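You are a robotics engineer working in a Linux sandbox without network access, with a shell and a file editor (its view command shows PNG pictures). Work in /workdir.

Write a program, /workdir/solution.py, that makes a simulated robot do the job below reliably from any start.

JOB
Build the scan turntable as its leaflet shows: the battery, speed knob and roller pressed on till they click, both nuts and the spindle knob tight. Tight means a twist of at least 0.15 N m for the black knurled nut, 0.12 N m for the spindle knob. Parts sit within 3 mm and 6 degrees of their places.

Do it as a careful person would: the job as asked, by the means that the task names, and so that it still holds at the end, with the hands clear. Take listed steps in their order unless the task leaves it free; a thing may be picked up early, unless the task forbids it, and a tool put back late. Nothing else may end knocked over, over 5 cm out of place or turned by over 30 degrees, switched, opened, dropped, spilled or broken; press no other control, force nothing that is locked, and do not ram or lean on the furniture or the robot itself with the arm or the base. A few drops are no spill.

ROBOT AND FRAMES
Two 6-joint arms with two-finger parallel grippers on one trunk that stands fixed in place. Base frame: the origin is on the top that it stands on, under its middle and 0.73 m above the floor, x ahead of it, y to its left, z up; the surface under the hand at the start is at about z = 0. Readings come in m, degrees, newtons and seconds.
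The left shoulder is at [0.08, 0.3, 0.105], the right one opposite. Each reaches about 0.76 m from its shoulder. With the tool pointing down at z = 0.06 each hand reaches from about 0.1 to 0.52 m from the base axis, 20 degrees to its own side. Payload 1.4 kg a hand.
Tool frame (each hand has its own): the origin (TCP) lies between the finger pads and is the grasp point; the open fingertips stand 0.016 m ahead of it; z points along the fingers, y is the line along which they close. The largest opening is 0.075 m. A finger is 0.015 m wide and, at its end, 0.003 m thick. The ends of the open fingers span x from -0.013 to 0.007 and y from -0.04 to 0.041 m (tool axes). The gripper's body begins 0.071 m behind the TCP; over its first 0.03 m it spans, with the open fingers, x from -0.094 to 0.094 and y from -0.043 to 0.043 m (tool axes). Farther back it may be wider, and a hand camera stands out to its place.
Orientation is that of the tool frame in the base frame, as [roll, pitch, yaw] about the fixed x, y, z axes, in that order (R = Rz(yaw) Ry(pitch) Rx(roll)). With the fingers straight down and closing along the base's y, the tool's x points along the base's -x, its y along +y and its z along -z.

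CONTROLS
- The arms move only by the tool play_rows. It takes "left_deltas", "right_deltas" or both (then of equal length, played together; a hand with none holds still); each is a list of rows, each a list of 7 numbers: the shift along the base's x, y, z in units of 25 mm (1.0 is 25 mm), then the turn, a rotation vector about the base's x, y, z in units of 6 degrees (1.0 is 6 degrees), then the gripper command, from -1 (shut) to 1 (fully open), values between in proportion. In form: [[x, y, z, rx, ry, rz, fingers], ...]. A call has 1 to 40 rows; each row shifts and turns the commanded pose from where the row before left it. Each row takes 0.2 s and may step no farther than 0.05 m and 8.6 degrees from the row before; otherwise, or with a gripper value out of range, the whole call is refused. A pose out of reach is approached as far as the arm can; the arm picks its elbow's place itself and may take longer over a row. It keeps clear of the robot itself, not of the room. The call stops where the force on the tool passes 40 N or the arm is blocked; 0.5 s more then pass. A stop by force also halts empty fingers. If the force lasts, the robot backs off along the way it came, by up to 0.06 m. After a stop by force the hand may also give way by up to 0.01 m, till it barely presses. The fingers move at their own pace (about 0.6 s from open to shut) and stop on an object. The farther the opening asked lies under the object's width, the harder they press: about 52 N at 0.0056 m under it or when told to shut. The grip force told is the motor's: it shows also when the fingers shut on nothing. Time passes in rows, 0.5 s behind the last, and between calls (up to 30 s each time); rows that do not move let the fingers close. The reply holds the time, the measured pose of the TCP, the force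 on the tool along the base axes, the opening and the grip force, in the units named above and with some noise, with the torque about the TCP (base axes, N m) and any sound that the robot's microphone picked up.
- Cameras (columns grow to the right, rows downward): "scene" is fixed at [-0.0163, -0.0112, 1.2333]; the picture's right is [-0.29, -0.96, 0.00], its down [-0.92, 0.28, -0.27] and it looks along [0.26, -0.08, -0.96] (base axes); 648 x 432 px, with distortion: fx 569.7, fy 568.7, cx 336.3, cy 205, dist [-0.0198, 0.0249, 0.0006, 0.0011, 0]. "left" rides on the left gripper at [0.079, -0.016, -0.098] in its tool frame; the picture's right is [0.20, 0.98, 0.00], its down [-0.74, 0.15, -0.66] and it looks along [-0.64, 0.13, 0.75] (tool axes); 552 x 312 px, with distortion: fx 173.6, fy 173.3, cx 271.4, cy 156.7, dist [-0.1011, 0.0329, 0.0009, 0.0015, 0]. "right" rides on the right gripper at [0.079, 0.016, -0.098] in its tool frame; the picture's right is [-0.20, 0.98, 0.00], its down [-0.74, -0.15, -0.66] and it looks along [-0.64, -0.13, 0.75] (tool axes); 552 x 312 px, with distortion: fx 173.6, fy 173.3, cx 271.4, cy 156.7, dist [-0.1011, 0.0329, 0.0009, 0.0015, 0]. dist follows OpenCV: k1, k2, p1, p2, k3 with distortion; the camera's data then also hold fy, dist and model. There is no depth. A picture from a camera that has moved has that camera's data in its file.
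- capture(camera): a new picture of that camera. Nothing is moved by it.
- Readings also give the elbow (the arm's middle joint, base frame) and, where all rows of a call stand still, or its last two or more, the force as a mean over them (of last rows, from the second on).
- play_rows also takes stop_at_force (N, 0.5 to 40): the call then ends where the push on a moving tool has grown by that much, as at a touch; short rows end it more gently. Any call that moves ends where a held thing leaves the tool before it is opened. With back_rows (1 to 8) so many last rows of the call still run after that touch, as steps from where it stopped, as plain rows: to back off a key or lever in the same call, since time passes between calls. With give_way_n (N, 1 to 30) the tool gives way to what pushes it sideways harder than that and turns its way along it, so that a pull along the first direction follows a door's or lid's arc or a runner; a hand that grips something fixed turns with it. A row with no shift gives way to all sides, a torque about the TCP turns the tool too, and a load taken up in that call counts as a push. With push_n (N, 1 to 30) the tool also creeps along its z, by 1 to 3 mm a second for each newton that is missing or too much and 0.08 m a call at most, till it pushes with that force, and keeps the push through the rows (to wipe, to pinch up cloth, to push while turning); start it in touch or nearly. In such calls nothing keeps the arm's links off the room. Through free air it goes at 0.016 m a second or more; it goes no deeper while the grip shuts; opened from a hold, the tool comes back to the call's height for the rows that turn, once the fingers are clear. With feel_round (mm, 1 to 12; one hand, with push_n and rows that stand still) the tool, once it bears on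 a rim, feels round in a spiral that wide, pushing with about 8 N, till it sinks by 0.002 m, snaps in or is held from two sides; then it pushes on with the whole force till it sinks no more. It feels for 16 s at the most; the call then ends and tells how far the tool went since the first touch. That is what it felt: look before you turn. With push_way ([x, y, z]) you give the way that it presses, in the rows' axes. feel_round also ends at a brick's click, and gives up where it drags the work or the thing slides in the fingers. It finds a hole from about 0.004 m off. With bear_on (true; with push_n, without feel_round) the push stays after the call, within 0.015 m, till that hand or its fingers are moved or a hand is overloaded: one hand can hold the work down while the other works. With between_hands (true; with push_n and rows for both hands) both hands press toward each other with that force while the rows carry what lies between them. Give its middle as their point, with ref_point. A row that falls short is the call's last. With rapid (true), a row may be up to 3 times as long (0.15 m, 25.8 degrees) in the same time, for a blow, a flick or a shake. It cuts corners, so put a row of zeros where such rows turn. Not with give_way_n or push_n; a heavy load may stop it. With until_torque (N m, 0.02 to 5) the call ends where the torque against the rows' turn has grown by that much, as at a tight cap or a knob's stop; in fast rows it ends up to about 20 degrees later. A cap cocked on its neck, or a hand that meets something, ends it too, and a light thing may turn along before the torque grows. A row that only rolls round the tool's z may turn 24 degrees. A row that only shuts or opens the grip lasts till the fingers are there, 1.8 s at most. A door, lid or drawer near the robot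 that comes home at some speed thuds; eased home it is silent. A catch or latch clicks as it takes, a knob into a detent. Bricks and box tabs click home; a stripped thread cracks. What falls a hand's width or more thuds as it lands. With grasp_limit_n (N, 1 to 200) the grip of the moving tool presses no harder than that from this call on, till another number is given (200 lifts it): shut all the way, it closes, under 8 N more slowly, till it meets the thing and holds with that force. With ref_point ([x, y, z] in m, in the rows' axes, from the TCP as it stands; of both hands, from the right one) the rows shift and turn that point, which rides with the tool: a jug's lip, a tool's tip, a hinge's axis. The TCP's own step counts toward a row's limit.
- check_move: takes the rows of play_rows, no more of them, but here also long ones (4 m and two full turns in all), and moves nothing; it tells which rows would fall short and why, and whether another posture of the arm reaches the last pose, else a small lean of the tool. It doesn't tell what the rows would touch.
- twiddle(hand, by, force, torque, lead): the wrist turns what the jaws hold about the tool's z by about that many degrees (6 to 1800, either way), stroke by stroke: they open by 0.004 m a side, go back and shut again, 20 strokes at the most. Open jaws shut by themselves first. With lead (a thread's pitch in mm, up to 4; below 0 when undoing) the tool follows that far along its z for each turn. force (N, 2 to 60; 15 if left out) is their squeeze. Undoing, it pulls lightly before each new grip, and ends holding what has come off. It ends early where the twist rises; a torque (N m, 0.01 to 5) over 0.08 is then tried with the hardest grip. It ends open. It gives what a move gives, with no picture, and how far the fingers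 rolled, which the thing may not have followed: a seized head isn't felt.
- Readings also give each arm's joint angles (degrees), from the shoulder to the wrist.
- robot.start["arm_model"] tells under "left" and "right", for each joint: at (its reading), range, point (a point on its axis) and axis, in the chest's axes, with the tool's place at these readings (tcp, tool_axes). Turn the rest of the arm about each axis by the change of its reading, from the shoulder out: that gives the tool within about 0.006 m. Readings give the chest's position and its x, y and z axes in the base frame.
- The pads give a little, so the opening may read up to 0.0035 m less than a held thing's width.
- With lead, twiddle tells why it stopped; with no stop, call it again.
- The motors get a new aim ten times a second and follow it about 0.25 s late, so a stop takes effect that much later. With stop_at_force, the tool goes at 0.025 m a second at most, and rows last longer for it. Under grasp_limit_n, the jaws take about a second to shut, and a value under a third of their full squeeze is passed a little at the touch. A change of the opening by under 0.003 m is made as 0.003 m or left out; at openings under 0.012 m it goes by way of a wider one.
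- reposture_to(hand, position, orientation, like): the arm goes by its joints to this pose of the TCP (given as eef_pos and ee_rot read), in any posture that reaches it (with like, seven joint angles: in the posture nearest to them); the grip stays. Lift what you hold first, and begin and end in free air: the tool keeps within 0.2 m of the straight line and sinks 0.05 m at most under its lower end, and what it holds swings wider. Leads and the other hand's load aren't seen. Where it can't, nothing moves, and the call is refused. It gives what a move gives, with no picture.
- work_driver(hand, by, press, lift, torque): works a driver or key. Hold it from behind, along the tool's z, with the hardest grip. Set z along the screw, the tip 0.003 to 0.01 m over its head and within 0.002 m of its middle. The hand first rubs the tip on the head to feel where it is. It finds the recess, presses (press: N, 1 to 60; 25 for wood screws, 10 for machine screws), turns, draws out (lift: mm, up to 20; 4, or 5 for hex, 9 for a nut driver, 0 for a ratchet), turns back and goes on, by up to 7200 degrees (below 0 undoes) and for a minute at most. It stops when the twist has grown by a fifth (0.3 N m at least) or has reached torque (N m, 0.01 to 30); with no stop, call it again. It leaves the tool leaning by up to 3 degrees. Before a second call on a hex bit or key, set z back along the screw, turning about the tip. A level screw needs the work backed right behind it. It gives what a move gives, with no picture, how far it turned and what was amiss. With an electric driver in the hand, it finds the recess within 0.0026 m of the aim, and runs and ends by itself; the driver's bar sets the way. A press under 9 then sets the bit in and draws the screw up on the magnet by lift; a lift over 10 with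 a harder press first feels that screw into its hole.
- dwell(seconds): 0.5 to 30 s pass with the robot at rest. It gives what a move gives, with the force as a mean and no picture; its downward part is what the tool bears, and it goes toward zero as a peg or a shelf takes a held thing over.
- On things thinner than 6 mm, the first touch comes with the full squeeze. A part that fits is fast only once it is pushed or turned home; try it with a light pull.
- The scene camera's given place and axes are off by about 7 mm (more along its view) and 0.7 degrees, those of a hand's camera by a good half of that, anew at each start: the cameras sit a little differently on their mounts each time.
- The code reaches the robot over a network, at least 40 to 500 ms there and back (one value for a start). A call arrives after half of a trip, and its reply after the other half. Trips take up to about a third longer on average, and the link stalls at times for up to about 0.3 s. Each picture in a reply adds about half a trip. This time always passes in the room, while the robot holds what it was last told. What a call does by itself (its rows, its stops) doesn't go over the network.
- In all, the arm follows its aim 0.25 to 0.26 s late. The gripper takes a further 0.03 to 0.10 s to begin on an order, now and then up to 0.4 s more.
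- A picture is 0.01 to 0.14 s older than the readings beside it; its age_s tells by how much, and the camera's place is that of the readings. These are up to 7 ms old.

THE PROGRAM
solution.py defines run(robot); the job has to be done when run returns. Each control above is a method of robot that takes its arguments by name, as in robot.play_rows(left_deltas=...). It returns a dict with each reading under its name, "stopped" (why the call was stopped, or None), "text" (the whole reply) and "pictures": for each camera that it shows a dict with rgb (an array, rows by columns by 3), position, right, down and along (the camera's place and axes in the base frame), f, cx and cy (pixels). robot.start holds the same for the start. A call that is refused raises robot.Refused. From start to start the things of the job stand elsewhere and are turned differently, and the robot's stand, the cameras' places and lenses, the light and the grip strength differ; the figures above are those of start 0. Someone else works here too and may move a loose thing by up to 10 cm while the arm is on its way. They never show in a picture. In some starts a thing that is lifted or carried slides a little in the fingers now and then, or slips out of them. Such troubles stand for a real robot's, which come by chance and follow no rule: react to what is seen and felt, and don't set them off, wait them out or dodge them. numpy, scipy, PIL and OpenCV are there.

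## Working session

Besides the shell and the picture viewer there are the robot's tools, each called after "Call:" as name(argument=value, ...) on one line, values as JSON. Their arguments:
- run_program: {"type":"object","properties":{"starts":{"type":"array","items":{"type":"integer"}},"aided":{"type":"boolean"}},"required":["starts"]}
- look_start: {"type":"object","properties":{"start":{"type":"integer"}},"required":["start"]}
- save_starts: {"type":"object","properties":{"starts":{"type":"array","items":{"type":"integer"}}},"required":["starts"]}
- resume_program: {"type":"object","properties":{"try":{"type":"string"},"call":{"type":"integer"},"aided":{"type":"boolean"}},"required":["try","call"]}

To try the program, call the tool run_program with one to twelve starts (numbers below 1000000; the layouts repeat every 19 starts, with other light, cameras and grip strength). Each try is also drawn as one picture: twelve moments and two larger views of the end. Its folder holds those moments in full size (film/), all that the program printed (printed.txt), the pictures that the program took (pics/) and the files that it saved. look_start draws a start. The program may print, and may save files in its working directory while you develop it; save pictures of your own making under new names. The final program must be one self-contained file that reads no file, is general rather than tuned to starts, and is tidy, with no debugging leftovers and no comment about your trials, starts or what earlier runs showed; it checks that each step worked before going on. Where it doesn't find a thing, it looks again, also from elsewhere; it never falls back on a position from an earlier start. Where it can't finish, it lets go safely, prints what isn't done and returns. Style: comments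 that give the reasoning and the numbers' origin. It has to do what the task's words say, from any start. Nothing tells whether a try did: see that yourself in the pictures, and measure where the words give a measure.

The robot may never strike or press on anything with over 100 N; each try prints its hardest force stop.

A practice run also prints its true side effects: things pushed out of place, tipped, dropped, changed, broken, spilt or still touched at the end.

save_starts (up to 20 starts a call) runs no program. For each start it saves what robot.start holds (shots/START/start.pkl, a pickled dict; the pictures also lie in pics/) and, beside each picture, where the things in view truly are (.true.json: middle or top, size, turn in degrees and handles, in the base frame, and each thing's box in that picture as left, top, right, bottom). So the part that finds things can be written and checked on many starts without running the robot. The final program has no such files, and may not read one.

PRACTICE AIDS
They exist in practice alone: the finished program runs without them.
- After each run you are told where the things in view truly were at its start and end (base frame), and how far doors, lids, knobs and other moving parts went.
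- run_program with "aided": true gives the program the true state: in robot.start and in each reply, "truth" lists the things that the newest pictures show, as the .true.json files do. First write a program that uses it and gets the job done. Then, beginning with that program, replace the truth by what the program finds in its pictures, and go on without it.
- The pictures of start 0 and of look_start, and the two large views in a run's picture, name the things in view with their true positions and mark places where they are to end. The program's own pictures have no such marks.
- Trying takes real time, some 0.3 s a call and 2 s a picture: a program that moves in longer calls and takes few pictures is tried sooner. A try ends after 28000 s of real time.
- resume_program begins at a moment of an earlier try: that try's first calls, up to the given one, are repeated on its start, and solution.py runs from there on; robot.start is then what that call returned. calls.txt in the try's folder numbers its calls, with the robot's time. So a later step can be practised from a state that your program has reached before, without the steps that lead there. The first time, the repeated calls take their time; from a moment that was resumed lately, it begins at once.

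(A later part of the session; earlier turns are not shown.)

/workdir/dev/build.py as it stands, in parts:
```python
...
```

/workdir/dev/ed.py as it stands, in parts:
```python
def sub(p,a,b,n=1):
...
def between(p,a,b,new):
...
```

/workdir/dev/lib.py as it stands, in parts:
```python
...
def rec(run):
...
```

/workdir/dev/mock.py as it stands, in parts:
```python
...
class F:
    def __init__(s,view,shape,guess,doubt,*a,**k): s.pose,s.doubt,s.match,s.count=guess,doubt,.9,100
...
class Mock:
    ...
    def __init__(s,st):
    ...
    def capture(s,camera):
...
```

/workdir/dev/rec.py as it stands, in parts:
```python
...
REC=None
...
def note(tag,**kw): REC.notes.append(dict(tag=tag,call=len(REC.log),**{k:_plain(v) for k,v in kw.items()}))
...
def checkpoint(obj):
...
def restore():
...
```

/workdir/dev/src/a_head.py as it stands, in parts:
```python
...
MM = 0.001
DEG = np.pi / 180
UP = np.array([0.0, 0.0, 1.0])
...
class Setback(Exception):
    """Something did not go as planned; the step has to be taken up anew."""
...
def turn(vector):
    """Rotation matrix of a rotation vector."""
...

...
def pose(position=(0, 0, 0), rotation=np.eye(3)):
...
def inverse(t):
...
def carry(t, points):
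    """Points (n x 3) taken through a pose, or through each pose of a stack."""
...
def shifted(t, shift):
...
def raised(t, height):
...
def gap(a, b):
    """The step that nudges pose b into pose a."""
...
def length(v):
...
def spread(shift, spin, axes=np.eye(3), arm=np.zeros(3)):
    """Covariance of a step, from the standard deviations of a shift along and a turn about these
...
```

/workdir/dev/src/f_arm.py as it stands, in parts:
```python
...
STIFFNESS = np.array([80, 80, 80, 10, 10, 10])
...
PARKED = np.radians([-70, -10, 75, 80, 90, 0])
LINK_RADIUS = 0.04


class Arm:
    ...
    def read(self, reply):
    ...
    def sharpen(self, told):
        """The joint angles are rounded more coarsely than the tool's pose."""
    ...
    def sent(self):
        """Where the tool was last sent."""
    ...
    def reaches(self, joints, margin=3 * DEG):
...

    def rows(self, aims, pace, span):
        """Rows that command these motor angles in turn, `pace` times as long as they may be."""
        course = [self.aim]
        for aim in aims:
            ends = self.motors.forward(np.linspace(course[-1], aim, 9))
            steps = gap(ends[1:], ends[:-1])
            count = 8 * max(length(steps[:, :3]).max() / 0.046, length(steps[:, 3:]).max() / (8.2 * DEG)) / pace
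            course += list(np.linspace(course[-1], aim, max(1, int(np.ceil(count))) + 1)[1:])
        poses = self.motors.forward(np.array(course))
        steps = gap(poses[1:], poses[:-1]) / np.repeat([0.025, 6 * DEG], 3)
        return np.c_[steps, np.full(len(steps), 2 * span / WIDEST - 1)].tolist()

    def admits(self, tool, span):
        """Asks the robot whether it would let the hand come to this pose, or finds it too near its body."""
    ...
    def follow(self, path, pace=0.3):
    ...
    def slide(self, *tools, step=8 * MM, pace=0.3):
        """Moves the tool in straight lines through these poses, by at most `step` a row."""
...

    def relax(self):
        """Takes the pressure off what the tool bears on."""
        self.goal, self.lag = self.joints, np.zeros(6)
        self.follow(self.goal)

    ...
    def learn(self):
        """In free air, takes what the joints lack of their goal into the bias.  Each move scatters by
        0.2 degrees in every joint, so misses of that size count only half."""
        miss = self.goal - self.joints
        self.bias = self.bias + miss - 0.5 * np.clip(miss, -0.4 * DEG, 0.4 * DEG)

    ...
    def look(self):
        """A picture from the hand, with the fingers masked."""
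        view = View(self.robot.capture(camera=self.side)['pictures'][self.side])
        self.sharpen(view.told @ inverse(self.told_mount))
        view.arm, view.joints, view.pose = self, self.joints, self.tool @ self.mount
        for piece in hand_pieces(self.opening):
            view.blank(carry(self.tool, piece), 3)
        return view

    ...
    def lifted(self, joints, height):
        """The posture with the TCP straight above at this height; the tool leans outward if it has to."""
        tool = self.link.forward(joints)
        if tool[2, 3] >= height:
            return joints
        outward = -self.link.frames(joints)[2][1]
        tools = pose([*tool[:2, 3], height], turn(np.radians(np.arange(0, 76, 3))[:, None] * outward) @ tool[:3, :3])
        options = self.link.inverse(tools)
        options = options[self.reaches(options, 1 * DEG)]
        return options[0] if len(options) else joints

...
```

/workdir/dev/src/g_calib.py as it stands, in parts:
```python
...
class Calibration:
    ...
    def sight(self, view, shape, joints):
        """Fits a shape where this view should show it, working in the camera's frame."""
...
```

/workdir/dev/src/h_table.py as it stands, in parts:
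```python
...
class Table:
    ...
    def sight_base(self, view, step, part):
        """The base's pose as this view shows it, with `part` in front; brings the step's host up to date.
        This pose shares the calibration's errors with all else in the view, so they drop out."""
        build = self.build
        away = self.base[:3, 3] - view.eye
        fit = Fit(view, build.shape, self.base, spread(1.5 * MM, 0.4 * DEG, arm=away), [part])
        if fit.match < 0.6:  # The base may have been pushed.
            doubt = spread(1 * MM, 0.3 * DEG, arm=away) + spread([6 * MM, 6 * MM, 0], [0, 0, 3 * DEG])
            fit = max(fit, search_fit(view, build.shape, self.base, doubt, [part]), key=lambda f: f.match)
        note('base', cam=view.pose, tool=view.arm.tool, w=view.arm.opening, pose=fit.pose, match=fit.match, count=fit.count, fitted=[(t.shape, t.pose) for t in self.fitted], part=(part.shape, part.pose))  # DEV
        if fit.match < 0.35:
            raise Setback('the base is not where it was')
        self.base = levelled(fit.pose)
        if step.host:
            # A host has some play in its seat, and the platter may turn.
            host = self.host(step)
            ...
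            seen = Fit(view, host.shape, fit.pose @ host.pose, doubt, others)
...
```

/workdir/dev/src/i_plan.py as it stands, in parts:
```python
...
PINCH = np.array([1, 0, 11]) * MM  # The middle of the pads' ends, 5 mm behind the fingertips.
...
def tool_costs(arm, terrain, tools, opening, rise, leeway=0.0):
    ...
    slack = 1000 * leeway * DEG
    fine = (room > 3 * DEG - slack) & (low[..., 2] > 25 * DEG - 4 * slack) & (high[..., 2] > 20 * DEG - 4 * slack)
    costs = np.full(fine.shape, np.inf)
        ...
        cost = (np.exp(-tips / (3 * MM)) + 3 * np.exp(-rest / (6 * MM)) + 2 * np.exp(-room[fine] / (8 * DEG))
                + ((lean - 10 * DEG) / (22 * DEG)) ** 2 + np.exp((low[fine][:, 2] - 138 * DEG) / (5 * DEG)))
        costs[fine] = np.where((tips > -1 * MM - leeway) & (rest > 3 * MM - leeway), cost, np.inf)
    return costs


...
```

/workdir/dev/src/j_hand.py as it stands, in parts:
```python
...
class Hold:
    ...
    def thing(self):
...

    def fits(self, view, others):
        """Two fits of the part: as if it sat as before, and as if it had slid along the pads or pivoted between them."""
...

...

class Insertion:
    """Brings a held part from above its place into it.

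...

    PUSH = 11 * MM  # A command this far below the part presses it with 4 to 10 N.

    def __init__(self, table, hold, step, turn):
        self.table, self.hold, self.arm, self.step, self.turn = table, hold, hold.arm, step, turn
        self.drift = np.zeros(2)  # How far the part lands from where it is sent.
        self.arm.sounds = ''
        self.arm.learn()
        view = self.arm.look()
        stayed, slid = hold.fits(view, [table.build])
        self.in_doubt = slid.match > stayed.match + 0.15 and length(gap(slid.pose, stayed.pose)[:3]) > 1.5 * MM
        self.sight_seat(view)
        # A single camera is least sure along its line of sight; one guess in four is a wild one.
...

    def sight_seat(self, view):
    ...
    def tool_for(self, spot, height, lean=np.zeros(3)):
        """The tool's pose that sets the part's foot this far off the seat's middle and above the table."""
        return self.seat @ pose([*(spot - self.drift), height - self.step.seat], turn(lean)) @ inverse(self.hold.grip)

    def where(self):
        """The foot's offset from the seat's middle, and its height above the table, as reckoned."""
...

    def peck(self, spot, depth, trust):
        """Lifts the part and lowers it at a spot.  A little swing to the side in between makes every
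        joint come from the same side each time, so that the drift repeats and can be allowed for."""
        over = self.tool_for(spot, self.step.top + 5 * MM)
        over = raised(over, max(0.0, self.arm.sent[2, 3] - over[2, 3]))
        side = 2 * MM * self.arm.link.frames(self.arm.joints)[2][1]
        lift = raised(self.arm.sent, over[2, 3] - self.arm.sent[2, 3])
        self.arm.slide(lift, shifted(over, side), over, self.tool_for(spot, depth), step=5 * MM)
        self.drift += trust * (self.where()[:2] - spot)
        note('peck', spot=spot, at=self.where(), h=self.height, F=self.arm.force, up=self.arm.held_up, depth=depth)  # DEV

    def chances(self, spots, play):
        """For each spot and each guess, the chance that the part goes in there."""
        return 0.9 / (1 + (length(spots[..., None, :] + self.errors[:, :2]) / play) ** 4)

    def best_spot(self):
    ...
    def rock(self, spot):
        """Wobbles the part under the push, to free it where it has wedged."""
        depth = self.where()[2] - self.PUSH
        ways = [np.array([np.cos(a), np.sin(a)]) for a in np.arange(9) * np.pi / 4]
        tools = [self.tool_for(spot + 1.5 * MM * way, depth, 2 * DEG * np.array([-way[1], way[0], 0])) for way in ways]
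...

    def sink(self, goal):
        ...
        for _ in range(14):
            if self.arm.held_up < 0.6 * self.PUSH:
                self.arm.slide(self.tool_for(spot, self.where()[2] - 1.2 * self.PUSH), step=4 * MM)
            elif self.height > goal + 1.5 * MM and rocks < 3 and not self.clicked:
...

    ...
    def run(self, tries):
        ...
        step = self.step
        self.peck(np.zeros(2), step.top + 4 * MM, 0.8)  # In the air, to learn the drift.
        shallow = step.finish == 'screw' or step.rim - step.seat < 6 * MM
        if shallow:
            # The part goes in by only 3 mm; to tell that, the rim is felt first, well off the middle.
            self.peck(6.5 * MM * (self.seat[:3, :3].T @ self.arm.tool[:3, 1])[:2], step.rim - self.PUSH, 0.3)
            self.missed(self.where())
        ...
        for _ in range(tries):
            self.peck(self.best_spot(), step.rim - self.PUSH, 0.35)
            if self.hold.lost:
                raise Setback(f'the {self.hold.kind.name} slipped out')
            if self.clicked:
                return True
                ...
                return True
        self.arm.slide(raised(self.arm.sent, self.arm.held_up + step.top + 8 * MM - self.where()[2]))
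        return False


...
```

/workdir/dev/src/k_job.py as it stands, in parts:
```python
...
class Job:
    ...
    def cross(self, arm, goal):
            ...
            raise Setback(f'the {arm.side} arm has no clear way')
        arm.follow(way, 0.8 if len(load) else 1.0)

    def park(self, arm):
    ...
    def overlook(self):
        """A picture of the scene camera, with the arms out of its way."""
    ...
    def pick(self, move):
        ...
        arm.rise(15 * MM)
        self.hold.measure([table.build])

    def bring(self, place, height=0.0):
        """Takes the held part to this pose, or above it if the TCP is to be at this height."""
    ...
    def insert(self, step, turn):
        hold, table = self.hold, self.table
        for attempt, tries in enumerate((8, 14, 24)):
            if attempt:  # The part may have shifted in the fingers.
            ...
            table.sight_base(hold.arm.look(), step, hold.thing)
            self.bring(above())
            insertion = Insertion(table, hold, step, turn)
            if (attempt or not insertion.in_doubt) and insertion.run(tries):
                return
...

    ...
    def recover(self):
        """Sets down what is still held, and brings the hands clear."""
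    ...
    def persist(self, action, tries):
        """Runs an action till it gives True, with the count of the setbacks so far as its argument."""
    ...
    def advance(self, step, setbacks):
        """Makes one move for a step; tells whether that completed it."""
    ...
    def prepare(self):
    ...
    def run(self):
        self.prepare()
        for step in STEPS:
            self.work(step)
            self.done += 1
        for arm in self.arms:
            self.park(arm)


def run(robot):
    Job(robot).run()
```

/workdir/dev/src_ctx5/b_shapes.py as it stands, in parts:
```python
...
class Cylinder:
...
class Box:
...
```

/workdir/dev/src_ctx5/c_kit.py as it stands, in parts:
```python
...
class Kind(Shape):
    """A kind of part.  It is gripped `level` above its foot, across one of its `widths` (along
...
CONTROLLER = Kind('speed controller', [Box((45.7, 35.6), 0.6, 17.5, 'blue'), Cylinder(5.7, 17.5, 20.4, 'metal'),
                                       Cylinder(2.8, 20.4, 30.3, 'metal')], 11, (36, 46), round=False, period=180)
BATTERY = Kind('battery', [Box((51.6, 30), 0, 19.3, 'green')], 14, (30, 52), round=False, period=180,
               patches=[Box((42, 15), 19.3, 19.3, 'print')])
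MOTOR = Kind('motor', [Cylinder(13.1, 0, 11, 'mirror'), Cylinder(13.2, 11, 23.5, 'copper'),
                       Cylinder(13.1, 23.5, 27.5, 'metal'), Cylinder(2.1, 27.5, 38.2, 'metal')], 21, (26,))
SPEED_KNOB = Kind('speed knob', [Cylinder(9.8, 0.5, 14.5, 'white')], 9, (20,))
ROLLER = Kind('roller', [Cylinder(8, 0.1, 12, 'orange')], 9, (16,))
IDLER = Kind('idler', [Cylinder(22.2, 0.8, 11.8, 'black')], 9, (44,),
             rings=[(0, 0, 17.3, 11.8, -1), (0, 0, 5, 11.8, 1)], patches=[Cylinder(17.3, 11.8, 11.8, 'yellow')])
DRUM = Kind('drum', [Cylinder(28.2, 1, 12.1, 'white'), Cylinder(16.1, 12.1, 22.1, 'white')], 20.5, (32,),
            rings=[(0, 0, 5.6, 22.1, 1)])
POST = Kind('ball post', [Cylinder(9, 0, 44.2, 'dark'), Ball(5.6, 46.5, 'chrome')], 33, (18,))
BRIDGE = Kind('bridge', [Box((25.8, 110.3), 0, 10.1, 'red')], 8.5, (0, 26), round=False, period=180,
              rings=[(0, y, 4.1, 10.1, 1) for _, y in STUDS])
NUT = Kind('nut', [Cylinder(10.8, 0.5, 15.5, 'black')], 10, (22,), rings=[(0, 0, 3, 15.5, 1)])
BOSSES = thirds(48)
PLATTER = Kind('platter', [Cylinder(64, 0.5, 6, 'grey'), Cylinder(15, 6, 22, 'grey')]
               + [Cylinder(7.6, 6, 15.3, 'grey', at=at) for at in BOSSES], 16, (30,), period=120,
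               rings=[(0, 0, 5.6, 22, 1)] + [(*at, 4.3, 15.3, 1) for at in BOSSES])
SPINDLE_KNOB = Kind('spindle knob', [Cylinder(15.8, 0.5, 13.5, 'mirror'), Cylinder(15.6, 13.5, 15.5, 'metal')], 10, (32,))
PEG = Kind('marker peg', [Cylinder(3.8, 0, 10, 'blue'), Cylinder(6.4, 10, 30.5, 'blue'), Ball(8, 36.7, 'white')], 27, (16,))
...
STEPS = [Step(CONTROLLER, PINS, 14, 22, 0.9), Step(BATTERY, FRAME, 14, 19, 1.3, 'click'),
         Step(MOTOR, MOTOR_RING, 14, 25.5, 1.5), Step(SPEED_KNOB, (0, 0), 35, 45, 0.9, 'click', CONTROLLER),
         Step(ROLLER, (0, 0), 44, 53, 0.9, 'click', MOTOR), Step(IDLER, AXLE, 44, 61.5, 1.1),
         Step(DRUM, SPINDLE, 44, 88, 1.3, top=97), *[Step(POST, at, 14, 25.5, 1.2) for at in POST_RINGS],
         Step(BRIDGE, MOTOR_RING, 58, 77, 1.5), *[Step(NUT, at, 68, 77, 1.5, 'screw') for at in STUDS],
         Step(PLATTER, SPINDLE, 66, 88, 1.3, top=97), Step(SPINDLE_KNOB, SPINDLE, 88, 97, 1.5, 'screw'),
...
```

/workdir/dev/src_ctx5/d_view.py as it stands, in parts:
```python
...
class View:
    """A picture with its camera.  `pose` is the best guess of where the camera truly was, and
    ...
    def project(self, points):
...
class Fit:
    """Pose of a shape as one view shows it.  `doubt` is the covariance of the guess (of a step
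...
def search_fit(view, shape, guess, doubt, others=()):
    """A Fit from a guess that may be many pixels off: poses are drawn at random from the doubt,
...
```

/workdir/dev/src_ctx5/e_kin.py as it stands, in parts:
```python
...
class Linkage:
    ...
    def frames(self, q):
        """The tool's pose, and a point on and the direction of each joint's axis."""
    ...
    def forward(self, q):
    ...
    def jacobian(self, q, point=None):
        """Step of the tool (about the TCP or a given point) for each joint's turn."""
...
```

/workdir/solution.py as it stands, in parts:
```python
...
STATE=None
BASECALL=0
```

```bash
cd /workdir/dev; cat ed.py; cat > e1.py <<'E'
from ed import *
sub('c_kit',"NUT = Kind('nut', [Cylinder(10.8, 0.5, 15.5, 'black')], 10, (22,), rings=[(0, 0, 3, 15.5, 1)])",
 "NUT = Kind('nut', [Cylinder(7, 0, 4, 'black'), Cylinder(10.9, 4, 15.8, 'black')], 10.5, (22,), rings=[(0, 0, 3.1, 15.8, 1)])")
sub('c_kit',"Box((51.6, 30), 0, 19.3, 'green')","Box((52, 29.8), 0.4, 19.3, 'green')")
# arm
between('f_arm',"    def rows(self, aims, pace, span):","        poses = self.motors.forward(np.array(course))",
'''    def rows(self, aims, pace, span):
        """Rows that command these motor angles in turn, `pace` times as long as they may be.  A fast
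        move ends softly, or the arm would still swing when the next picture is taken."""
        course = [self.aim]
        for aim in aims:
            ends = self.motors.forward(np.linspace(course[-1], aim, 9))
            steps = 8 * gap(ends[1:], ends[:-1])
            count = max(length(steps[:, :3]).max() / 0.046, length(steps[:, 3:]).max() / (8.2 * DEG),
                        np.abs(aim - course[-1]).max() / (9 * DEG)) / pace
            course += list(np.linspace(course[-1], aim, max(1, int(np.ceil(count))) + 1)[1:])
        while np.abs(course[-1] - course[-2])[:4].max() > 2 * DEG:
            course.insert(-1, (course[-2] + course[-1]) / 2)
''')
sub('f_arm',"        self.bias = self.bias + miss - 0.5 * np.clip(miss, -0.4 * DEG, 0.4 * DEG)",
 "        self.bias = np.clip(self.bias + miss - 0.5 * np.clip(miss, -0.4 * DEG, 0.4 * DEG), -1.6 * DEG, 1.6 * DEG)")
sub('f_arm','''        0.2 degrees in every joint, so misses of that size count only half."""''','''        0.2 degrees in every joint, so misses of that size count only half; friction explains 1.6 at most."""''')
sub('f_arm','''        options = options[self.reaches(options, 1 * DEG)]''','''        options = options[self.reaches(options, 1 * DEG) & (options[:, 2] > STRAIGHT)]''')
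sub('f_arm',"LINK_RADIUS = 0.04\n","LINK_RADIUS = 0.04\nSTRAIGHT = 28 * DEG  # With the elbow bent less than this, small steps of the tool are big ones of the joints.\n")
sub('f_arm','''        view = View(self.robot.capture(camera=self.side)['pictures'][self.side])
        self.sharpen(view.told @ inverse(self.told_mount))
''','''        for _ in range(3):  # A picture is older than its readings, so the arm must have come to rest.
            before, view = self.tool, View(self.robot.capture(camera=self.side)['pictures'][self.side])
            self.sharpen(view.told @ inverse(self.told_mount))
            if length(gap(self.tool, before)[:3]) < 2 * MM:
                break
''')
sub('f_arm','''    def relax(self):''','''    def softness(self, point):
        """How far below a point that the tool sticks on the command must lie, for each newton."""
        rates = self.link.jacobian(self.joints, point[None])[:3]
        return 1 / np.linalg.inv(rates / STIFFNESS @ rates.T)[2, 2]

    def relax(self):''')
sub('i_plan','''    fine = (room > 3 * DEG - slack) & (low[..., 2] > 25 * DEG - 4 * slack) & (high[..., 2] > 20 * DEG - 4 * slack)''',
'''    fine = (room > 3 * DEG - slack) & (high[..., 2] > STRAIGHT - 3 * DEG - 3 * slack)''')
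sub('i_plan','''                + ((lean - 10 * DEG) / (22 * DEG)) ** 2 + np.exp((low[fine][:, 2] - 138 * DEG) / (5 * DEG)))''',
'''                + ((lean - 10 * DEG) / (22 * DEG)) ** 2 + np.exp((low[fine][:, 2] - 138 * DEG) / (5 * DEG))
                + np.exp((STRAIGHT - high[fine][:, 2]) / (10 * DEG)))''')
# hold
between('j_hand',"    def fits(self, view, others):","class Insertion:",
'''    def sight(self, view, others, margin):
        """A fit of the part, and whether it has slid: then it must fit better so, by this margin.
        One view tells a part's lean and its distance too poorly, so these are left as they were."""
        tool, guess = self.arm.tool, self.thing.pose
        doubt = spread(np.array([1.2, 0.4, 0.7]) * MM, np.array([0.4, 0.4, 0.8]) * DEG, tool[:3, :3],
                       guess[:3, 3] - carry(tool, PINCH[None])[0])
        stayed = Fit(view, self.kind, guess, doubt, others)
        slid = search_fit(view, self.kind, guess, doubt + spread(4 * MM * UP, 0), others) if stayed.match < 0.85 else stayed
        note('held', kind=self.kind, cam=view.pose, tool=tool, w=self.arm.opening, pose=stayed.pose, slid=slid.pose, guess=guess, m0=stayed.match, match=slid.match)  # DEV
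        apart = length(np.subtract(*view.project(np.array([slid.pose, stayed.pose])[:, :3, 3])))
        return (slid, True) if slid.match > stayed.match + margin and apart > 1.5 else (stayed, False)

    def measure(self, others):
        """Measures how the part sits in the fingers now; tells whether it was recognised."""
        fit, _ = self.sight(self.arm.look(), others, 0.1)
        self.check()
        if fit.match > 0.3:
            self.grip = inverse(self.arm.tool) @ fit.pose
        return fit.match > 0.3

    def check(self):
        if self.lost:
            raise Setback(f'the {self.kind.name} slipped out')


''')
between('j_hand',"    PUSH = 11 * MM","        self.sight_seat(view)",
'''    def __init__(self, table, hold, step, turn):
        self.table, self.hold, self.arm, self.step, self.turn = table, hold, hold.arm, step, turn
        self.drift = np.zeros(3)  # How far the part lands from where it is sent.
        self.push = 4.5 * self.arm.softness(hold.thing.pose[:3, 3])  # 4.5 N: enough to be sure of a touch.
        self.arm.sounds = ''
        view = self.arm.look()
        _, self.in_doubt = hold.sight(view, [table.build], 0.2)
''')
sub('j_hand','''        return self.seat @ pose([*(spot - self.drift), height - self.step.seat], turn(lean)) @ inverse(self.hold.grip)''',
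'''        return self.seat @ pose(np.r_[spot, height - self.step.seat] - self.drift, turn(lean)) @ inverse(self.hold.grip)''')
between('j_hand',"    def peck(self, spot, depth, trust):","    def chances(",
'''    def peck(self, spot, depth, trust):
        """Lifts the part and lowers it at a spot.  A little swing to the side in between makes every
        joint come from the same side each time, so that the drift repeats and can be allowed for."""
        over = self.tool_for(spot, self.step.top + 8 * MM + max(0.0, self.drift[2]))
        over = raised(over, max(0.0, self.arm.sent[2, 3] - over[2, 3]))
        side = 2 * MM * self.arm.link.frames(self.arm.joints)[2][1]
        lift = raised(self.arm.sent, over[2, 3] - self.arm.sent[2, 3])
        self.arm.slide(lift, shifted(over, side), over, self.tool_for(spot, depth), step=6 * MM)
        miss = self.where() - np.r_[spot, depth]
        self.drift = np.clip(self.drift + np.multiply(trust, miss), -15 * MM, 15 * MM)
        note('peck', spot=spot, at=self.where(), h=self.height, F=self.arm.force, up=miss[2], depth=depth, drift=self.drift)  # DEV
        self.hold.check()
        return miss

''')
sub('j_hand',"        depth = self.where()[2] - self.PUSH\n","        depth = self.where()[2] - self.push\n")
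sub('j_hand','''            if self.arm.held_up < 0.6 * self.PUSH:
                self.arm.slide(self.tool_for(spot, self.where()[2] - 1.2 * self.PUSH), step=4 * MM)''',
'''            if self.arm.held_up - self.drift[2] < 0.6 * self.push:
                self.arm.slide(self.tool_for(spot, self.where()[2] - 1.2 * self.push), step=4 * MM)''')
sub('j_hand','''        self.peck(np.zeros(2), step.top + 4 * MM, 0.8)  # In the air, to learn the drift.
''','''        for _ in range(3):  # In the air, to learn the drift.
            if length(self.peck(np.zeros(2), step.top + 5 * MM, 0.8)) < 3.5 * MM:
                break
''')
sub('j_hand',"step.rim - self.PUSH, 0.3)","step.rim - self.push, (0.3, 0.3, 0))")
sub('j_hand','''            self.peck(self.best_spot(), step.rim - self.PUSH, 0.35)
            if self.hold.lost:
                raise Setback(f'the {self.hold.kind.name} slipped out')
''','''            self.peck(self.best_spot(), step.rim - self.push, (0.35, 0.35, 0))
''')
sub('j_hand',"self.arm.held_up + step.top + 8 * MM - self.where()[2]))","self.arm.held_up + step.top + 12 * MM - self.where()[2]))")
sub('h_table','''        if fit.match < 0.35:
            raise''','''        if fit.match < (0.35 if length(gap(fit.pose, self.base)[:3]) < 5 * MM else 0.65):
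            raise''')
# job
sub('k_job','''        arm.follow(way, 0.8 if len(load) else 1.0)''','''        arm.bias = arm.bias * np.exp(-length(goal - arm.goal) / (45 * DEG))  # It holds only near where it was learnt.
        arm.follow(way, 0.8 if len(load) else 1.0)''')
sub('k_job','''        self.hold.measure([table.build])

    def bring''','''        if not self.hold.measure([table.build]):
            raise Setback(f'the {kind.name} is not in the fingers as it should be')

    def bring''')
sub('k_job','''        if self.hold.lost:
            raise Setback(f'the {self.hold.kind.name} slipped out')
''','''        self.hold.check()
''')
sub('k_job','''        for attempt, tries in enumerate((8, 14, 24)):''','''        for attempt, tries in enumerate((8, 16)):''')
sub('k_job','''            self.bring(above())
            insertion''','''            self.bring(above())
            hold.arm.learn()
            insertion''')
sub('k_job','''        self.prepare()
        for step in STEPS:
            self.work(step)
            self.done += 1
        for arm in self.arms:
            self.park(arm)
''','''        try:
            self.prepare()
            for step in STEPS:
                self.work(step)
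                self.done += 1
        except Setback as setback:
            print(f'Giving up: {setback}.  Not fitted:', ', '.join(step.kind.name for step in STEPS[self.done:]) + '.')
        self.persist(lambda setbacks: self.recover() or True, 3)
''')
E
python e1.py; cat > y1.py <<'E'
TNAME={'speed controller':CONTROLLER,'battery pack':BATTERY,'can motor':MOTOR,'speed knob':SPEED_KNOB,'drive roller':ROLLER,'idler wheel':IDLER,'drum wheel':DRUM,'ball post':POST,'motor bridge':BRIDGE,'black knurled nut':NUT,'scan platter':PLATTER,'spindle knob':SPINDLE_KNOB,'marker peg':PEG}
class DevJob(Job):
    """checkpoints, and a line of print for each step"""
    def work(s,step):
        checkpoint(s); n=len(REC.notes); c=len(REC.log)
        try: s.persist(lambda setbacks: s.advance(step, setbacks), TRIES)
        finally: print(summary(step,REC.notes[n:],len(REC.log)-c,c+BASECALL),end='; ')
    def run(s):
        if not STATE: s.prepare()
        try:
            for step in STEPS[s.done:LAST]: s.work(step); s.done+=1
        except Setback: print('GAVE UP'); return
        checkpoint(s); s.overlook()
def summary(step,N,calls,c):
    g=lambda t:[n for n in N if n['tag']==t]; o='%d %s %s p%d'%(c,step.kind.name[-4:],''.join(n['arm'][0] for n in g('move')),sum(n['depth']<step.rim for n in g('peck')))
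    if g('sink') and g('sink')[-1]['rocks']: o+=' r%d'%g('sink')[-1]['rocks']
    if g('stroke'): o+=' s%d T%.2f'%(len(g('stroke')),g('stroke')[-1]['T'])
    if g('inspect'): o+=' m'+','.join('%.0f'%(i['match']*100) for i in g('inspect'))
    return o
LAST=99; TRIES=4
def run(robot):
    s=restore() if STATE else DevJob(robot); s.robot=robot
    for a in s.arms: a.robot=robot
    s.run()
E
python build.py y1.py && python mock.py 3 9 2>&1 | tail -8 | cut -c1-600
```

```text
def sub(p,a,b,n=1):
    p='/workdir/dev/'+p; s=open(p).read(); assert s.count(a)>=1,(p,a); open(p,'w').write(s.replace(a,b) if n==0 else s.replace(a,b,n))
def between(p,a,b,new):
    p='/workdir/dev/'+p; s=open(p).read(); i=s.index(a); j=s.index(b,i) if b else len(s); open(p,'w').write(s[:i]+new+s[j:])
2146 lines
== start 3
38 ller l p2 m90; 59 tery l p2; 82 otor r p2 m90; 104 knob l p2; 127 ller r p2; 150 dler l p2 m90; 172 drum r p2 m90; 196 post r p2 m90; 218 post r p2 m90; 240 post r p2 m90; 262 idge l p2 m90; 285 nut r p2 s18 T0.55; 364 nut r p2 s18 T0.55; 443 tter r p2 m90; 466 knob r p2 s18 T0.55; 545  peg r p2 m90; 567  peg r p2 m90; 589  peg r p2 m90; wall 11 calls 613 sim 0
== start 9
38 ller l p2 m90; 59 tery l p2; 82 otor r p2 m90; 104 knob l p2; 127 ller l p2; [160 0] route lacks 9
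150 dler l p2 m90; 172 drum l p2 m90; 196 post r p2 m90; 218 post r p2 m90; 240 post r p2 m90; 262 idge l p2 m90; 285 nut r p2 s18 T0.55; 364 nut r p2 s22 T0.55; 457 tter r p2 m90; 480 knob r p2 s18 T0.55; 559  peg r p2 m90; 581  peg r p2 m90; 603  peg l p2 m90; wall 11 calls 627 sim 0Traceback (most recent call last):
  File "/workdir/dev/e1.py", line 2, in <module>
    sub('c_kit',"NUT = Kind('nut', [Cylinder(10.8, 0.5, 15.5, 'black')], 10, (22,), rings=[(0, 0, 3, 15.5, 1)])",
    ~~~^^^^^^^^^^^^^^^^^^^^^^^^^^^^^^^^^^^^^^^^^^^^^^^^^^^^^^^^^^^^^^^^^^^^^^^^^^^^^^^^^^^^^^^^^^^^^^^^^^^^^^^^^^
     "NUT = Kind('nut', [Cylinder(7, 0, 4, 'black'), Cylinder(10.9, 4, 15.8, 'black')], 10.5, (22,), rings=[(0, 0, 3.1, 15.8, 1)])")
     ^^^^^^^^^^^^^^^^^^^^^^^^^^^^^^^^^^^^^^^^^^^^^^^^^^^^^^^^^^^^^^^^^^^^^^^^^^^^^^^^^^^^^^^^^^^^^^^^^^^^^^^^^^^^^^^^^^^^^^^^^^^^^^^
  File "/workdir/dev/ed.py", line 2, in sub
    p='/workdir/dev/'+p; s=open(p).read(); assert s.count(a)>=1,(p,a); open(p,'w').write(s.replace(a,b) if n==0 else s.replace(a,b,n))
                           ~~~~^^^
FileNotFoundError: [Errno 2] No such file or directory: '/workdir/dev/c_kit'
```

```bash
cd /workdir/dev; cat > ed.py <<'E'
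import glob
def _p(p): return '/workdir/dev/'+(p if p.endswith('.py') else 'src/'+p+'.py')
def sub(p,a,b,n=1):
    p=_p(p); s=open(p).read(); assert s.count(a)>=1,(p,a); open(p,'w').write(s.replace(a,b) if n==0 else s.replace(a,b,n))
def between(p,a,b,new):
    p=_p(p); s=open(p).read(); i=s.index(a); j=s.index(b,i) if b else len(s); open(p,'w').write(s[:i]+new+s[j:])
E
python e1.py && python build.py y1.py && python mock.py 3 9 2>&1 | tail -8 | cut -c1-600
```

```text
2168 lines
== start 3
38 ller l p2 m90; 59 tery l p2; 81 otor r p2 m90; 103 knob l p2; 126 ller r p2; 149 dler l p2 m90; 171 drum r p2 m90; 196 post r p2 m90; 218 post r p2 m90; 240 post r p2 m90; 262 idge l p2 m90; 284 nut r p2 s18 T0.55; 363 nut r p2 s18 T0.55; 442 tter r p2 m90; 465 knob r p2 s18 T0.55; 544  peg r p2 m90; 566  peg r p2 m90; 588  peg r p2 m90; wall 11 calls 612 sim 0
== start 9
38 ller l p2 m90; 59 tery l p2; 82 otor r p2 m90; 104 knob l p2; 127 ller l p2; [160 0] route lacks 9
150 dler l p2 m90; 172 drum l p2 m90; 195 post r p2 m90; 217 post r p2 m90; 239 post r p2 m90; 261 idge l p2 m90; 283 nut r p2 s18 T0.55; 362 nut r p2 s22 T0.55; 455 tter r p2 m90; 478 knob r p2 s18 T0.55; 557  peg r p2 m90; 579  peg r p2 m90; 601  peg l p2 m90; wall 11 calls 625 sim 0
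```

Call:
run_program(starts=[2,7,12], aided=true)

```text
start 2: the program ran to its end; ended at 2403 s after 1312 calls; force stops 0; side effects: tt nut0 is still touched; picture: runs/024_start2/film.png
truly, at the start (base frame, m): turntable base middle [0.407, -0.095, 0.048], turned -90.0 degrees; speed controller middle [0.336, 0.227, 0.016], turned 17.0 degrees; can motor middle [0.51, -0.185, 0.02], turned -131.0 degrees; idler wheel middle [0.564, 0.163, 0.006], turned -167.0 degrees; drum wheel middle [0.421, 0.149, 0.011], turned -90.0 degrees; ball post middle [0.32, 0.079, 0.026], turned -107.0 degrees; ball post middle [0.191, -0.306, 0.026], turned 132.0 degrees; motor bridge middle [0.142, 0.015, 0.005], turned -13.0 degrees; scan platter middle [0.446, -0.308, 0.011], turned -85.0 degrees; marker peg middle [0.293, -0.233, 0.022], turned -22.0 degrees; marker peg middle [0.37, 0.067, 0.022], turned 81.0 degrees; marker peg middle [0.294, -0.174, 0.022], turned 53.0 degrees; battery pack middle [0.636, 0.218, 0.01], turned 94.0 degrees; speed knob middle [0.199, 0.002, 0.008], turned -26.0 degrees; drive roller middle [0.202, -0.068, 0.007], turned -123.0 degrees; black knurled nut middle [0.317, 0.137, 0.008], turned 177.0 degrees
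truly, at the end (base frame, m): turntable base middle [0.404, -0.093, 0.048], turned -89.0 degrees; speed controller middle [0.368, -0.007, 0.03], turned -88.0 degrees; can motor middle [0.403, -0.065, 0.034], turned 2.0 degrees; idler wheel middle [0.404, -0.095, 0.05], turned 179.0 degrees; drum wheel middle [0.405, -0.146, 0.055], turned -87.0 degrees; ball post middle [0.406, -0.194, 0.04], turned -59.0 degrees; ball post middle [0.446, -0.12, 0.04], turned 24.0 degrees; ball post middle [0.363, -0.122, 0.04], turned -45.0 degrees; motor bridge middle [0.404, -0.064, 0.063], turned -89.0 degrees; scan platter middle [0.446, -0.308, 0.011], turned -85.0 degrees; marker peg middle [0.293, -0.233, 0.022], turned -22.0 degrees; marker peg middle [0.37, 0.067, 0.022], turned 81.0 degrees; marker peg middle [0.294, -0.174, 0.022], turned 53.0 degrees; battery pack middle [0.44, -0.005, 0.024], turned 92.0 degrees; speed knob middle [0.368, -0.007, 0.043], turned -99.0 degrees; drive roller middle [0.403, -0.065, 0.05], turned 178.0 degrees
38 ller l p4 m91; 61 tery l p2; Trying anew: the motor is not where it was seen.
83 otor rr p1 r3 m71; 116 knob r p1; 138 ller r p15; [198 483] route lacks 7
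187 dler l p1 m84; 209 drum r p1 m81; [252 577] route lacks 4
[254 579] route lacks 4
237 post r p3 m64,77; 272 post r p11 m90; 316 post r p1 m79; 340 idge r p1 m90; Trying anew: the nut does not get tight.
Trying anew: the nut does not go into its place.
Trying anew: the nut does not go into its place.
Trying anew: the nut does not go into its place.
363 nut rrrr p80 s607 T-0.05; GAVE UP
wall 1887 calls 1312 sim 2403

start 7: the program ran to its end; ended at 2621 s after 1046 calls; force stops 0; side effects: none; picture: runs/024_start7/film.png
truly, at the start (base frame, m): turntable base middle [0.407, -0.059, 0.048], turned -74.0 degrees; speed controller middle [0.235, 0.144, 0.016], turned -118.0 degrees; can motor middle [0.148, 0.178, 0.02], turned -154.0 degrees; idler wheel middle [0.563, 0.253, 0.006], turned 146.0 degrees; drum wheel middle [0.467, 0.168, 0.011], turned -75.0 degrees; ball post middle [0.219, -0.101, 0.026], turned 97.0 degrees; ball post middle [0.402, -0.418, 0.026], turned 155.0 degrees; ball post middle [0.377, -0.255, 0.026], turned 178.0 degrees; motor bridge middle [0.299, 0.304, 0.005], turned 149.0 degrees; scan platter middle [0.467, -0.275, 0.011], turned -90.0 degrees; marker peg middle [0.468, -0.371, 0.022], turned -177.0 degrees; marker peg middle [0.183, -0.35, 0.022], turned -140.0 degrees; marker peg middle [0.255, -0.239, 0.022], turned -49.0 degrees; battery pack middle [0.313, 0.211, 0.01], turned 3.0 degrees; speed knob middle [0.193, -0.038, 0.008], turned -47.0 degrees; drive roller middle [0.197, 0.209, 0.007], turned 137.0 degrees
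truly, at the end (base frame, m): turntable base middle [0.398, -0.007, 0.048], turned 10.0 degrees; speed controller middle [0.318, -0.054, 0.03], turned 10.0 degrees; can motor middle [0.37, -0.011, 0.034], turned -34.0 degrees; idler wheel middle [0.4, -0.007, 0.05], turned -140.0 degrees; drum wheel middle [0.449, 0.002, 0.055], turned -148.0 degrees; ball post middle [0.497, 0.01, 0.04], turned 130.0 degrees; ball post middle [0.419, 0.039, 0.04], turned -57.0 degrees; ball post middle [0.433, -0.043, 0.04], turned -157.0 degrees; motor bridge middle [0.369, -0.011, 0.063], turned 11.0 degrees; scan platter middle [0.467, -0.275, 0.011], turned -90.0 degrees; marker peg middle [0.468, -0.371, 0.022], turned -177.0 degrees; marker peg middle [0.183, -0.35, 0.022], turned -140.0 degrees; marker peg middle [0.255, -0.239, 0.022], turned -49.0 degrees; battery pack middle [0.305, 0.016, 0.024], turned 10.0 degrees; speed knob middle [0.318, -0.054, 0.043], turned 37.0 degrees; black knurled nut middle [0.377, -0.054, 0.076], turned -138.0 degrees
39 ller l p1 m92; 59 tery l p2; Trying anew: the motor does not go into its place.
Trying anew: the motor does not go into its place.
[355 1001] route lacks 5
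[357 1006] route lacks 4
85 otor rrr p52 r3 m68,77,71; 390 knob l p19; 440 ller l p1; 462 dler l p1 m88; Trying anew: the left arm cannot reach there.
489 drum llr p9 m79; 641 post r p4 m42,78; 673 post r p1 m81; 696 post r p6 m58; 726 idge l p1 m93; Trying anew: stopped in row 1 (right hand): the held thing left the tool; the commanded pose is now the measured one.
Trying anew: the nut does not go into its place.
Trying anew: the nut does not go into its place.
Trying anew: the nut is not where it was seen.
748 nut rlll p55 s49 T0.00; GAVE UP
wall 1668 calls 1046 sim 2620

start 12: the program ran to its end; ended at 1763 s after 907 calls; force stops 0; side effects: tt nut1 is still touched; picture: runs/024_start12/film.png
truly, at the start (base frame, m): turntable base middle [0.396, -0.008, 0.048], turned -88.0 degrees; speed controller middle [0.488, 0.322, 0.016], turned 72.0 degrees; can motor middle [0.274, -0.019, 0.02], turned 1.0 degrees; idler wheel middle [0.398, 0.408, 0.006], turned 79.0 degrees; drum wheel middle [0.17, 0.075, 0.011], turned -25.0 degrees; ball post middle [0.199, -0.256, 0.026], turned 163.0 degrees; ball post middle [0.22, -0.088, 0.026], turned -120.0 degrees; ball post middle [0.157, -0.205, 0.026], turned -11.0 degrees; motor bridge middle [0.271, 0.342, 0.005], turned 155.0 degrees; scan platter middle [0.467, -0.225, 0.011], turned -90.0 degrees; marker peg middle [0.18, -0.164, 0.022], turned 115.0 degrees; marker peg middle [0.226, -0.011, 0.022], turned -87.0 degrees; marker peg middle [0.331, -0.355, 0.022], turned 169.0 degrees; battery pack middle [0.409, 0.274, 0.01], turned 82.0 degrees; speed knob middle [0.26, 0.219, 0.008], turned -170.0 degrees; drive roller middle [0.295, -0.09, 0.007], turned 44.0 degrees
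truly, at the end (base frame, m): turntable base middle [0.393, -0.006, 0.048], turned -88.0 degrees; speed controller middle [0.357, 0.08, 0.03], turned -88.0 degrees; idler wheel middle [0.393, -0.008, 0.05], turned -23.0 degrees; drum wheel middle [0.395, -0.058, 0.055], turned -23.0 degrees; ball post middle [0.353, -0.036, 0.04], turned -89.0 degrees; ball post middle [0.396, -0.106, 0.04], turned -148.0 degrees; ball post middle [0.435, -0.033, 0.04], turned -54.0 degrees; motor bridge middle [0.391, 0.022, 0.063], turned 92.0 degrees; scan platter middle [0.467, -0.225, 0.011], turned -90.0 degrees; marker peg middle [0.18, -0.164, 0.022], turned 115.0 degrees; marker peg middle [0.226, -0.011, 0.022], turned -87.0 degrees; marker peg middle [0.331, -0.355, 0.022], turned 169.0 degrees; battery pack middle [0.428, 0.083, 0.024], turned -88.0 degrees; speed knob middle [0.357, 0.08, 0.043], turned -33.0 degrees; black knurled nut middle [0.349, 0.021, 0.076], turned -23.0 degrees; black knurled nut middle [0.344, 0.021, 0.105], turned 24.0 degrees
39 ller l p3 m94; 62 tery l p4; [102 238] route lacks 4
[118 273] route lacks 4
88 otor l p11 m74,49,88; 133 knob l p1; 156 ller l p10; 196 dler l p1 m78; 220 drum r p1 m79; 244 post r p1 m82; [279 564] route lacks 5
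265 post l p1 m90; [302 609] route lacks 4
290 post r p1 m81; 311 idge l p1 m89; Trying anew: the nut does not get tight.
Trying anew: the nut does not go into its place.
Trying anew: the nut does not go into its place.
Trying anew: the nut does not go into its place.
335 nut llll p80 s267 T0.01; GAVE UP
wall 1266 calls 907 sim 1763
```

```bash
cd /workdir/dev; python sh.py 024_start12 335 470 move peck stroke setback | cut -c1-150 | head -60
```

```text
338 move nut left 2.1 None tilt 12 [338.9 241.6  -0.1]
352 peck [0. 0.] [ 1.3  0.3 82.8] h 82.8 [ 2.  -1.9  0.7]
353 peck [4.6 4.6] [ 3.   2.7 76.2] h 76.2 [ 2.1 -2.2  7.2]
354 peck [ 0.4 -0.2] [ 0.2 -0.3 73.4] h 74.0 [ 1.7 -1.1  3.6]
356 stroke None T 0.04 r -70 [-2.3  1.6 -1.1] [ 0.3 -1.9  5.4] w 20.4
359 stroke None T 0.02 r -70 [-1.1  0.5  1.1] [-0.7 -1.6  7.2] w 20.6
362 stroke None T 0.06 r -70 [-2.9  0.3  0.4] [-1.3 -1.   6.9] w 20.4
365 stroke None T -0.01 r -69 [0.3 1.  2.3] [-0.9 -1.5  6. ] w 20.4
369 stroke None T 0.03 r -70 [-3.7  3.3 -0.8] [-0.7 -1.5  5.6] w 20.6
375 stroke None T 0.02 r -70 [-1.7  1.3 -0.3] [ 2.7 -3.1  3.1] w 20.4
379 stroke None T 0.04 r -70 [-3.7  1.7 -0.6] [ 3.1 -3.4  3.3] w 20.4
382 stroke None T 0.06 r -70 [-0.6 -0.6  0.3] [ 3.2 -3.6  2.9] w 20.6
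386 stroke None T 0.10 r -70 [-1.1 -0.8  1.2] [ 2.9 -2.7  2.6] w 20.4
389 stroke None T 0.03 r -70 [-3.4  0.5  0.1] [ 1.7 -3.   1.6] w 20.4
394 stroke None T 0.03 r -70 [-1.7  2.  -1.3] [ 2.9 -3.5  1.3] w 20.6
397 stroke None T 0.05 r -70 [-5.   2.5  1.1] [ 2.  -4.   0.2] w 20.4
400 stroke None T 0.06 r -70 [-1.1  1.3  0. ] [ 3.  -4.1  0.8] w 20.4
404 stroke None T 0.04 r -70 [-1.4 -0.1  0.1] [ 4.1 -4.5  0.5] w 20.6
408 stroke None T 0.07 r -70 [-3.8  0.3 -0.1] [ 1.2 -3.1 -0.1] w 20.6
413 stroke None T 0.14 r -69 [-0.5 -2.4  2.9] [ 2.5 -3.6  0.8] w 20.4
417 stroke stopped in row 4 (le T -0.01 r 58 [ 0.  -0.6  1.4] [ 1.2 -0.9  0.3] w 20.8
418 stroke stopped in row 3 (le T -0.04 r 53 [-0.1  0.6  0.2] [ 0.8 -0.3  0.4] w 20.8
419 stroke stopped in row 3 (le T -0.06 r 51 [-1.   0.  -0.6] [ 1.3 -0.2  0.5] w 20.8
420 stroke stopped in row 5 (le T -0.06 r 35 [1.8 0.5 1.9] [1.2 0.3 0.4] w 20.2
421 stroke None T 0.19 r -68 [-3.2  2.  -0.2] [ 2.8 -5.3  0.4] w 20.4
427 stroke stopped in row 3 (le T -0.04 r 68 [-0.9  1.7 -0.9] [-0.4  0.1 -1.3] w 20.6
428 stroke stopped in row 3 (le T -0.10 r 66 [-1.5  1.3 -1.6] [-0.6  0.7 -1.4] w 20.8
429 stroke stopped in row 3 (le T -0.09 r 63 [-0.3  0.8 -1.1] [-0.6  1.2 -1.3] w 20.8
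430 stroke stopped in row 5 (le T 0.03 r 49 [-1.1  1.  -0.7] [ 0.4  3.7 -1.2] w 20.2
431 stroke stopped in row 3 (le T -0.05 r 47 [-0.6 -0.4  1. ] [ 1.1  4.1 -1.2] w 20.2
432 stroke stopped in row 3 (le T -0.01 r 46 [-1.8  1.5  0. ] [ 1.3  4.6 -1.3] w 20.2
433 stroke stopped in row 2 (le T -0.07 r 44 [0.4 1.2 0.4] [ 1.4  6.  -1.3] w 20.0
434 stroke stopped in row 3 (le T -0.01 r 43 [-1.   0.9  0.8] [ 1.6  7.1 -1.5] w 20.0
435 stroke stopped in row 4 (le T 0.02 r 22 [-0.1  0.1 -0.1] [10.1 18.5  0.3] w 0.0
436 stroke None T 0.00 r -71 [-0.7  0.3 -0.2] [9.2 7.7 0.8] w 0.0
443 stroke stopped in row 2 (le T -0.07 r 69 [ 1.1 -0.4  0.7] [-0.2 -1.4  2. ] w 20.6
444 stroke stopped in row 3 (le T -0.07 r 67 [ 0.3 -0.6 -0.4] [-0.1 -1.3  1.9] w 20.6
445 stroke stopped in row 2 (le T -0.08 r 65 [-0.2  0.5 -0.2] [ 0.  -1.2  1.9] w 20.8
446 stroke stopped in row 3 (le T -0.13 r 63 [-0.8  1.8 -0.1] [ 0.1 -1.1  1.8] w 20.8
447 stroke stopped in row 4 (le T -0.06 r 48 [0.  0.1 0.7] [1.2 1.1 1.8] w 20.2
448 stroke stopped in row 3 (le T 0.08 r 47 [-0.5  1.2  0. ] [1.3 1.6 1.7] w 20.4
449 stroke stopped in row 3 (le T -0.04 r 46 [-0.5  0.1  0.5] [0.1 3.1 1.7] w 20.4
450 stroke stopped in row 2 (le T 0.08 r 45 [-0.2 -0.2 -1.2] [1.1 2.1 1.8] w 20.4
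451 stroke stopped in row 2 (le T 0.06 r 44 [ 1.  -0.3  0.9] [0.9 2.5 1.8] w 20.4
452 stroke stopped in row 2 (le T 0.05 r 43 [-1.1 -0.5 -0.2] [0.9 2.8 2. ] w 20.4
453 stroke stopped in row 2 (le T 0.08 r 42 [ 0.  -0.8  1.1] [1.1 3.3 1.9] w 20.4
454 stroke stopped in row 2 (le T -0.07 r 41 [-0.2  1.   0.9] [1.6 4.  1.5] w 20.2
455 stroke stopped in row 2 (le T -0.11 r 39 [1.  1.4 1.1] [2.1 6.2 1.8] w 19.8
456 stroke stopped in row 5 (le T -0.01 r 16 [-0.1  0.3  0.8] [11.7 16.4  3.7] w 0.0
457 stroke None T -0.01 r -71 [-1.5  1.1 -1. ] [11.1  6.7  1.7] w 0.0
461 stroke stopped in row 2 (le T -0.04 r 69 [ 0.4 -0.4  0.7] [ 0.  -0.5 -0.9] w 20.6
462 stroke stopped in row 2 (le T -0.04 r 68 [ 0.5 -0.6  0.2] [ 0.2 -0.5 -0.9] w 20.6
463 stroke stopped in row 3 (le T -0.08 r 67 [0.8 0.  0.7] [-0.3 -0.1 -1. ] w 20.6
464 stroke stopped in row 3 (le T -0.10 r 65 [-0.1  0.3  0. ] [-0.3  0.4 -1. ] w 20.6
465 stroke stopped in row 3 (le T -0.06 r 63 [-0.1 -0.6  0.5] [ 0.1  0.7 -1. ] w 20.8
466 stroke stopped in row 3 (le T -0.18 r 59 [-1.   0.3  0.3] [-0.1  1.6 -0.9] w 20.6
467 stroke stopped in row 4 (le T 0.00 r 47 [-0.1 -0.7 -0.4] [ 1.3  2.5 -0.8] w 20.0
468 stroke stopped in row 3 (le T -0.05 r 45 [-1.3 -1.2  1.5] [ 0.7  3.9 -0.7] w 20.2
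469 stroke stopped in row 3 (le T -0.01 r 43 [-0.2  0.2  0.1] [ 1.6  4.2 -0.8] w 20.2
470 stroke stopped in row 2 (le T -0.04 r 42 [0.4 0.7 0.2] [ 1.6  5.5 -0.6] w 20.0
```

```bash
cd /workdir/dev; cat > bt.py <<'E'
"""bt.py RUN: true base pose whenever it changes"""
from lib import *
R=rec(sys.argv[1]); last=None; o=''
for c,(name,kw,r,*_) in enumerate(R['log'],1):
    t=[t for t in r.get('truth',[]) if 'base' in t['name']]
    if t:
        k=np.r_[np.array(t[0]['centre'][:2])*1e3,t[0]['yaw']]
        if last is None or np.abs(k-last).max()>1.5: o+='%d:(%.0f,%.0f,%.0f) '%(c,*k); last=k
print(o)
E
for s in 2 7 12; do python bt.py 024_start$s; done
```

```text
1:(407,-95,-90) 80:(404,-94,-89) 
1:(407,-59,-74) 899:(407,-22,-2) 900:(401,-10,7) 902:(398,-6,10) 
1:(396,-8,-88) 570:(394,-7,-88) 
```

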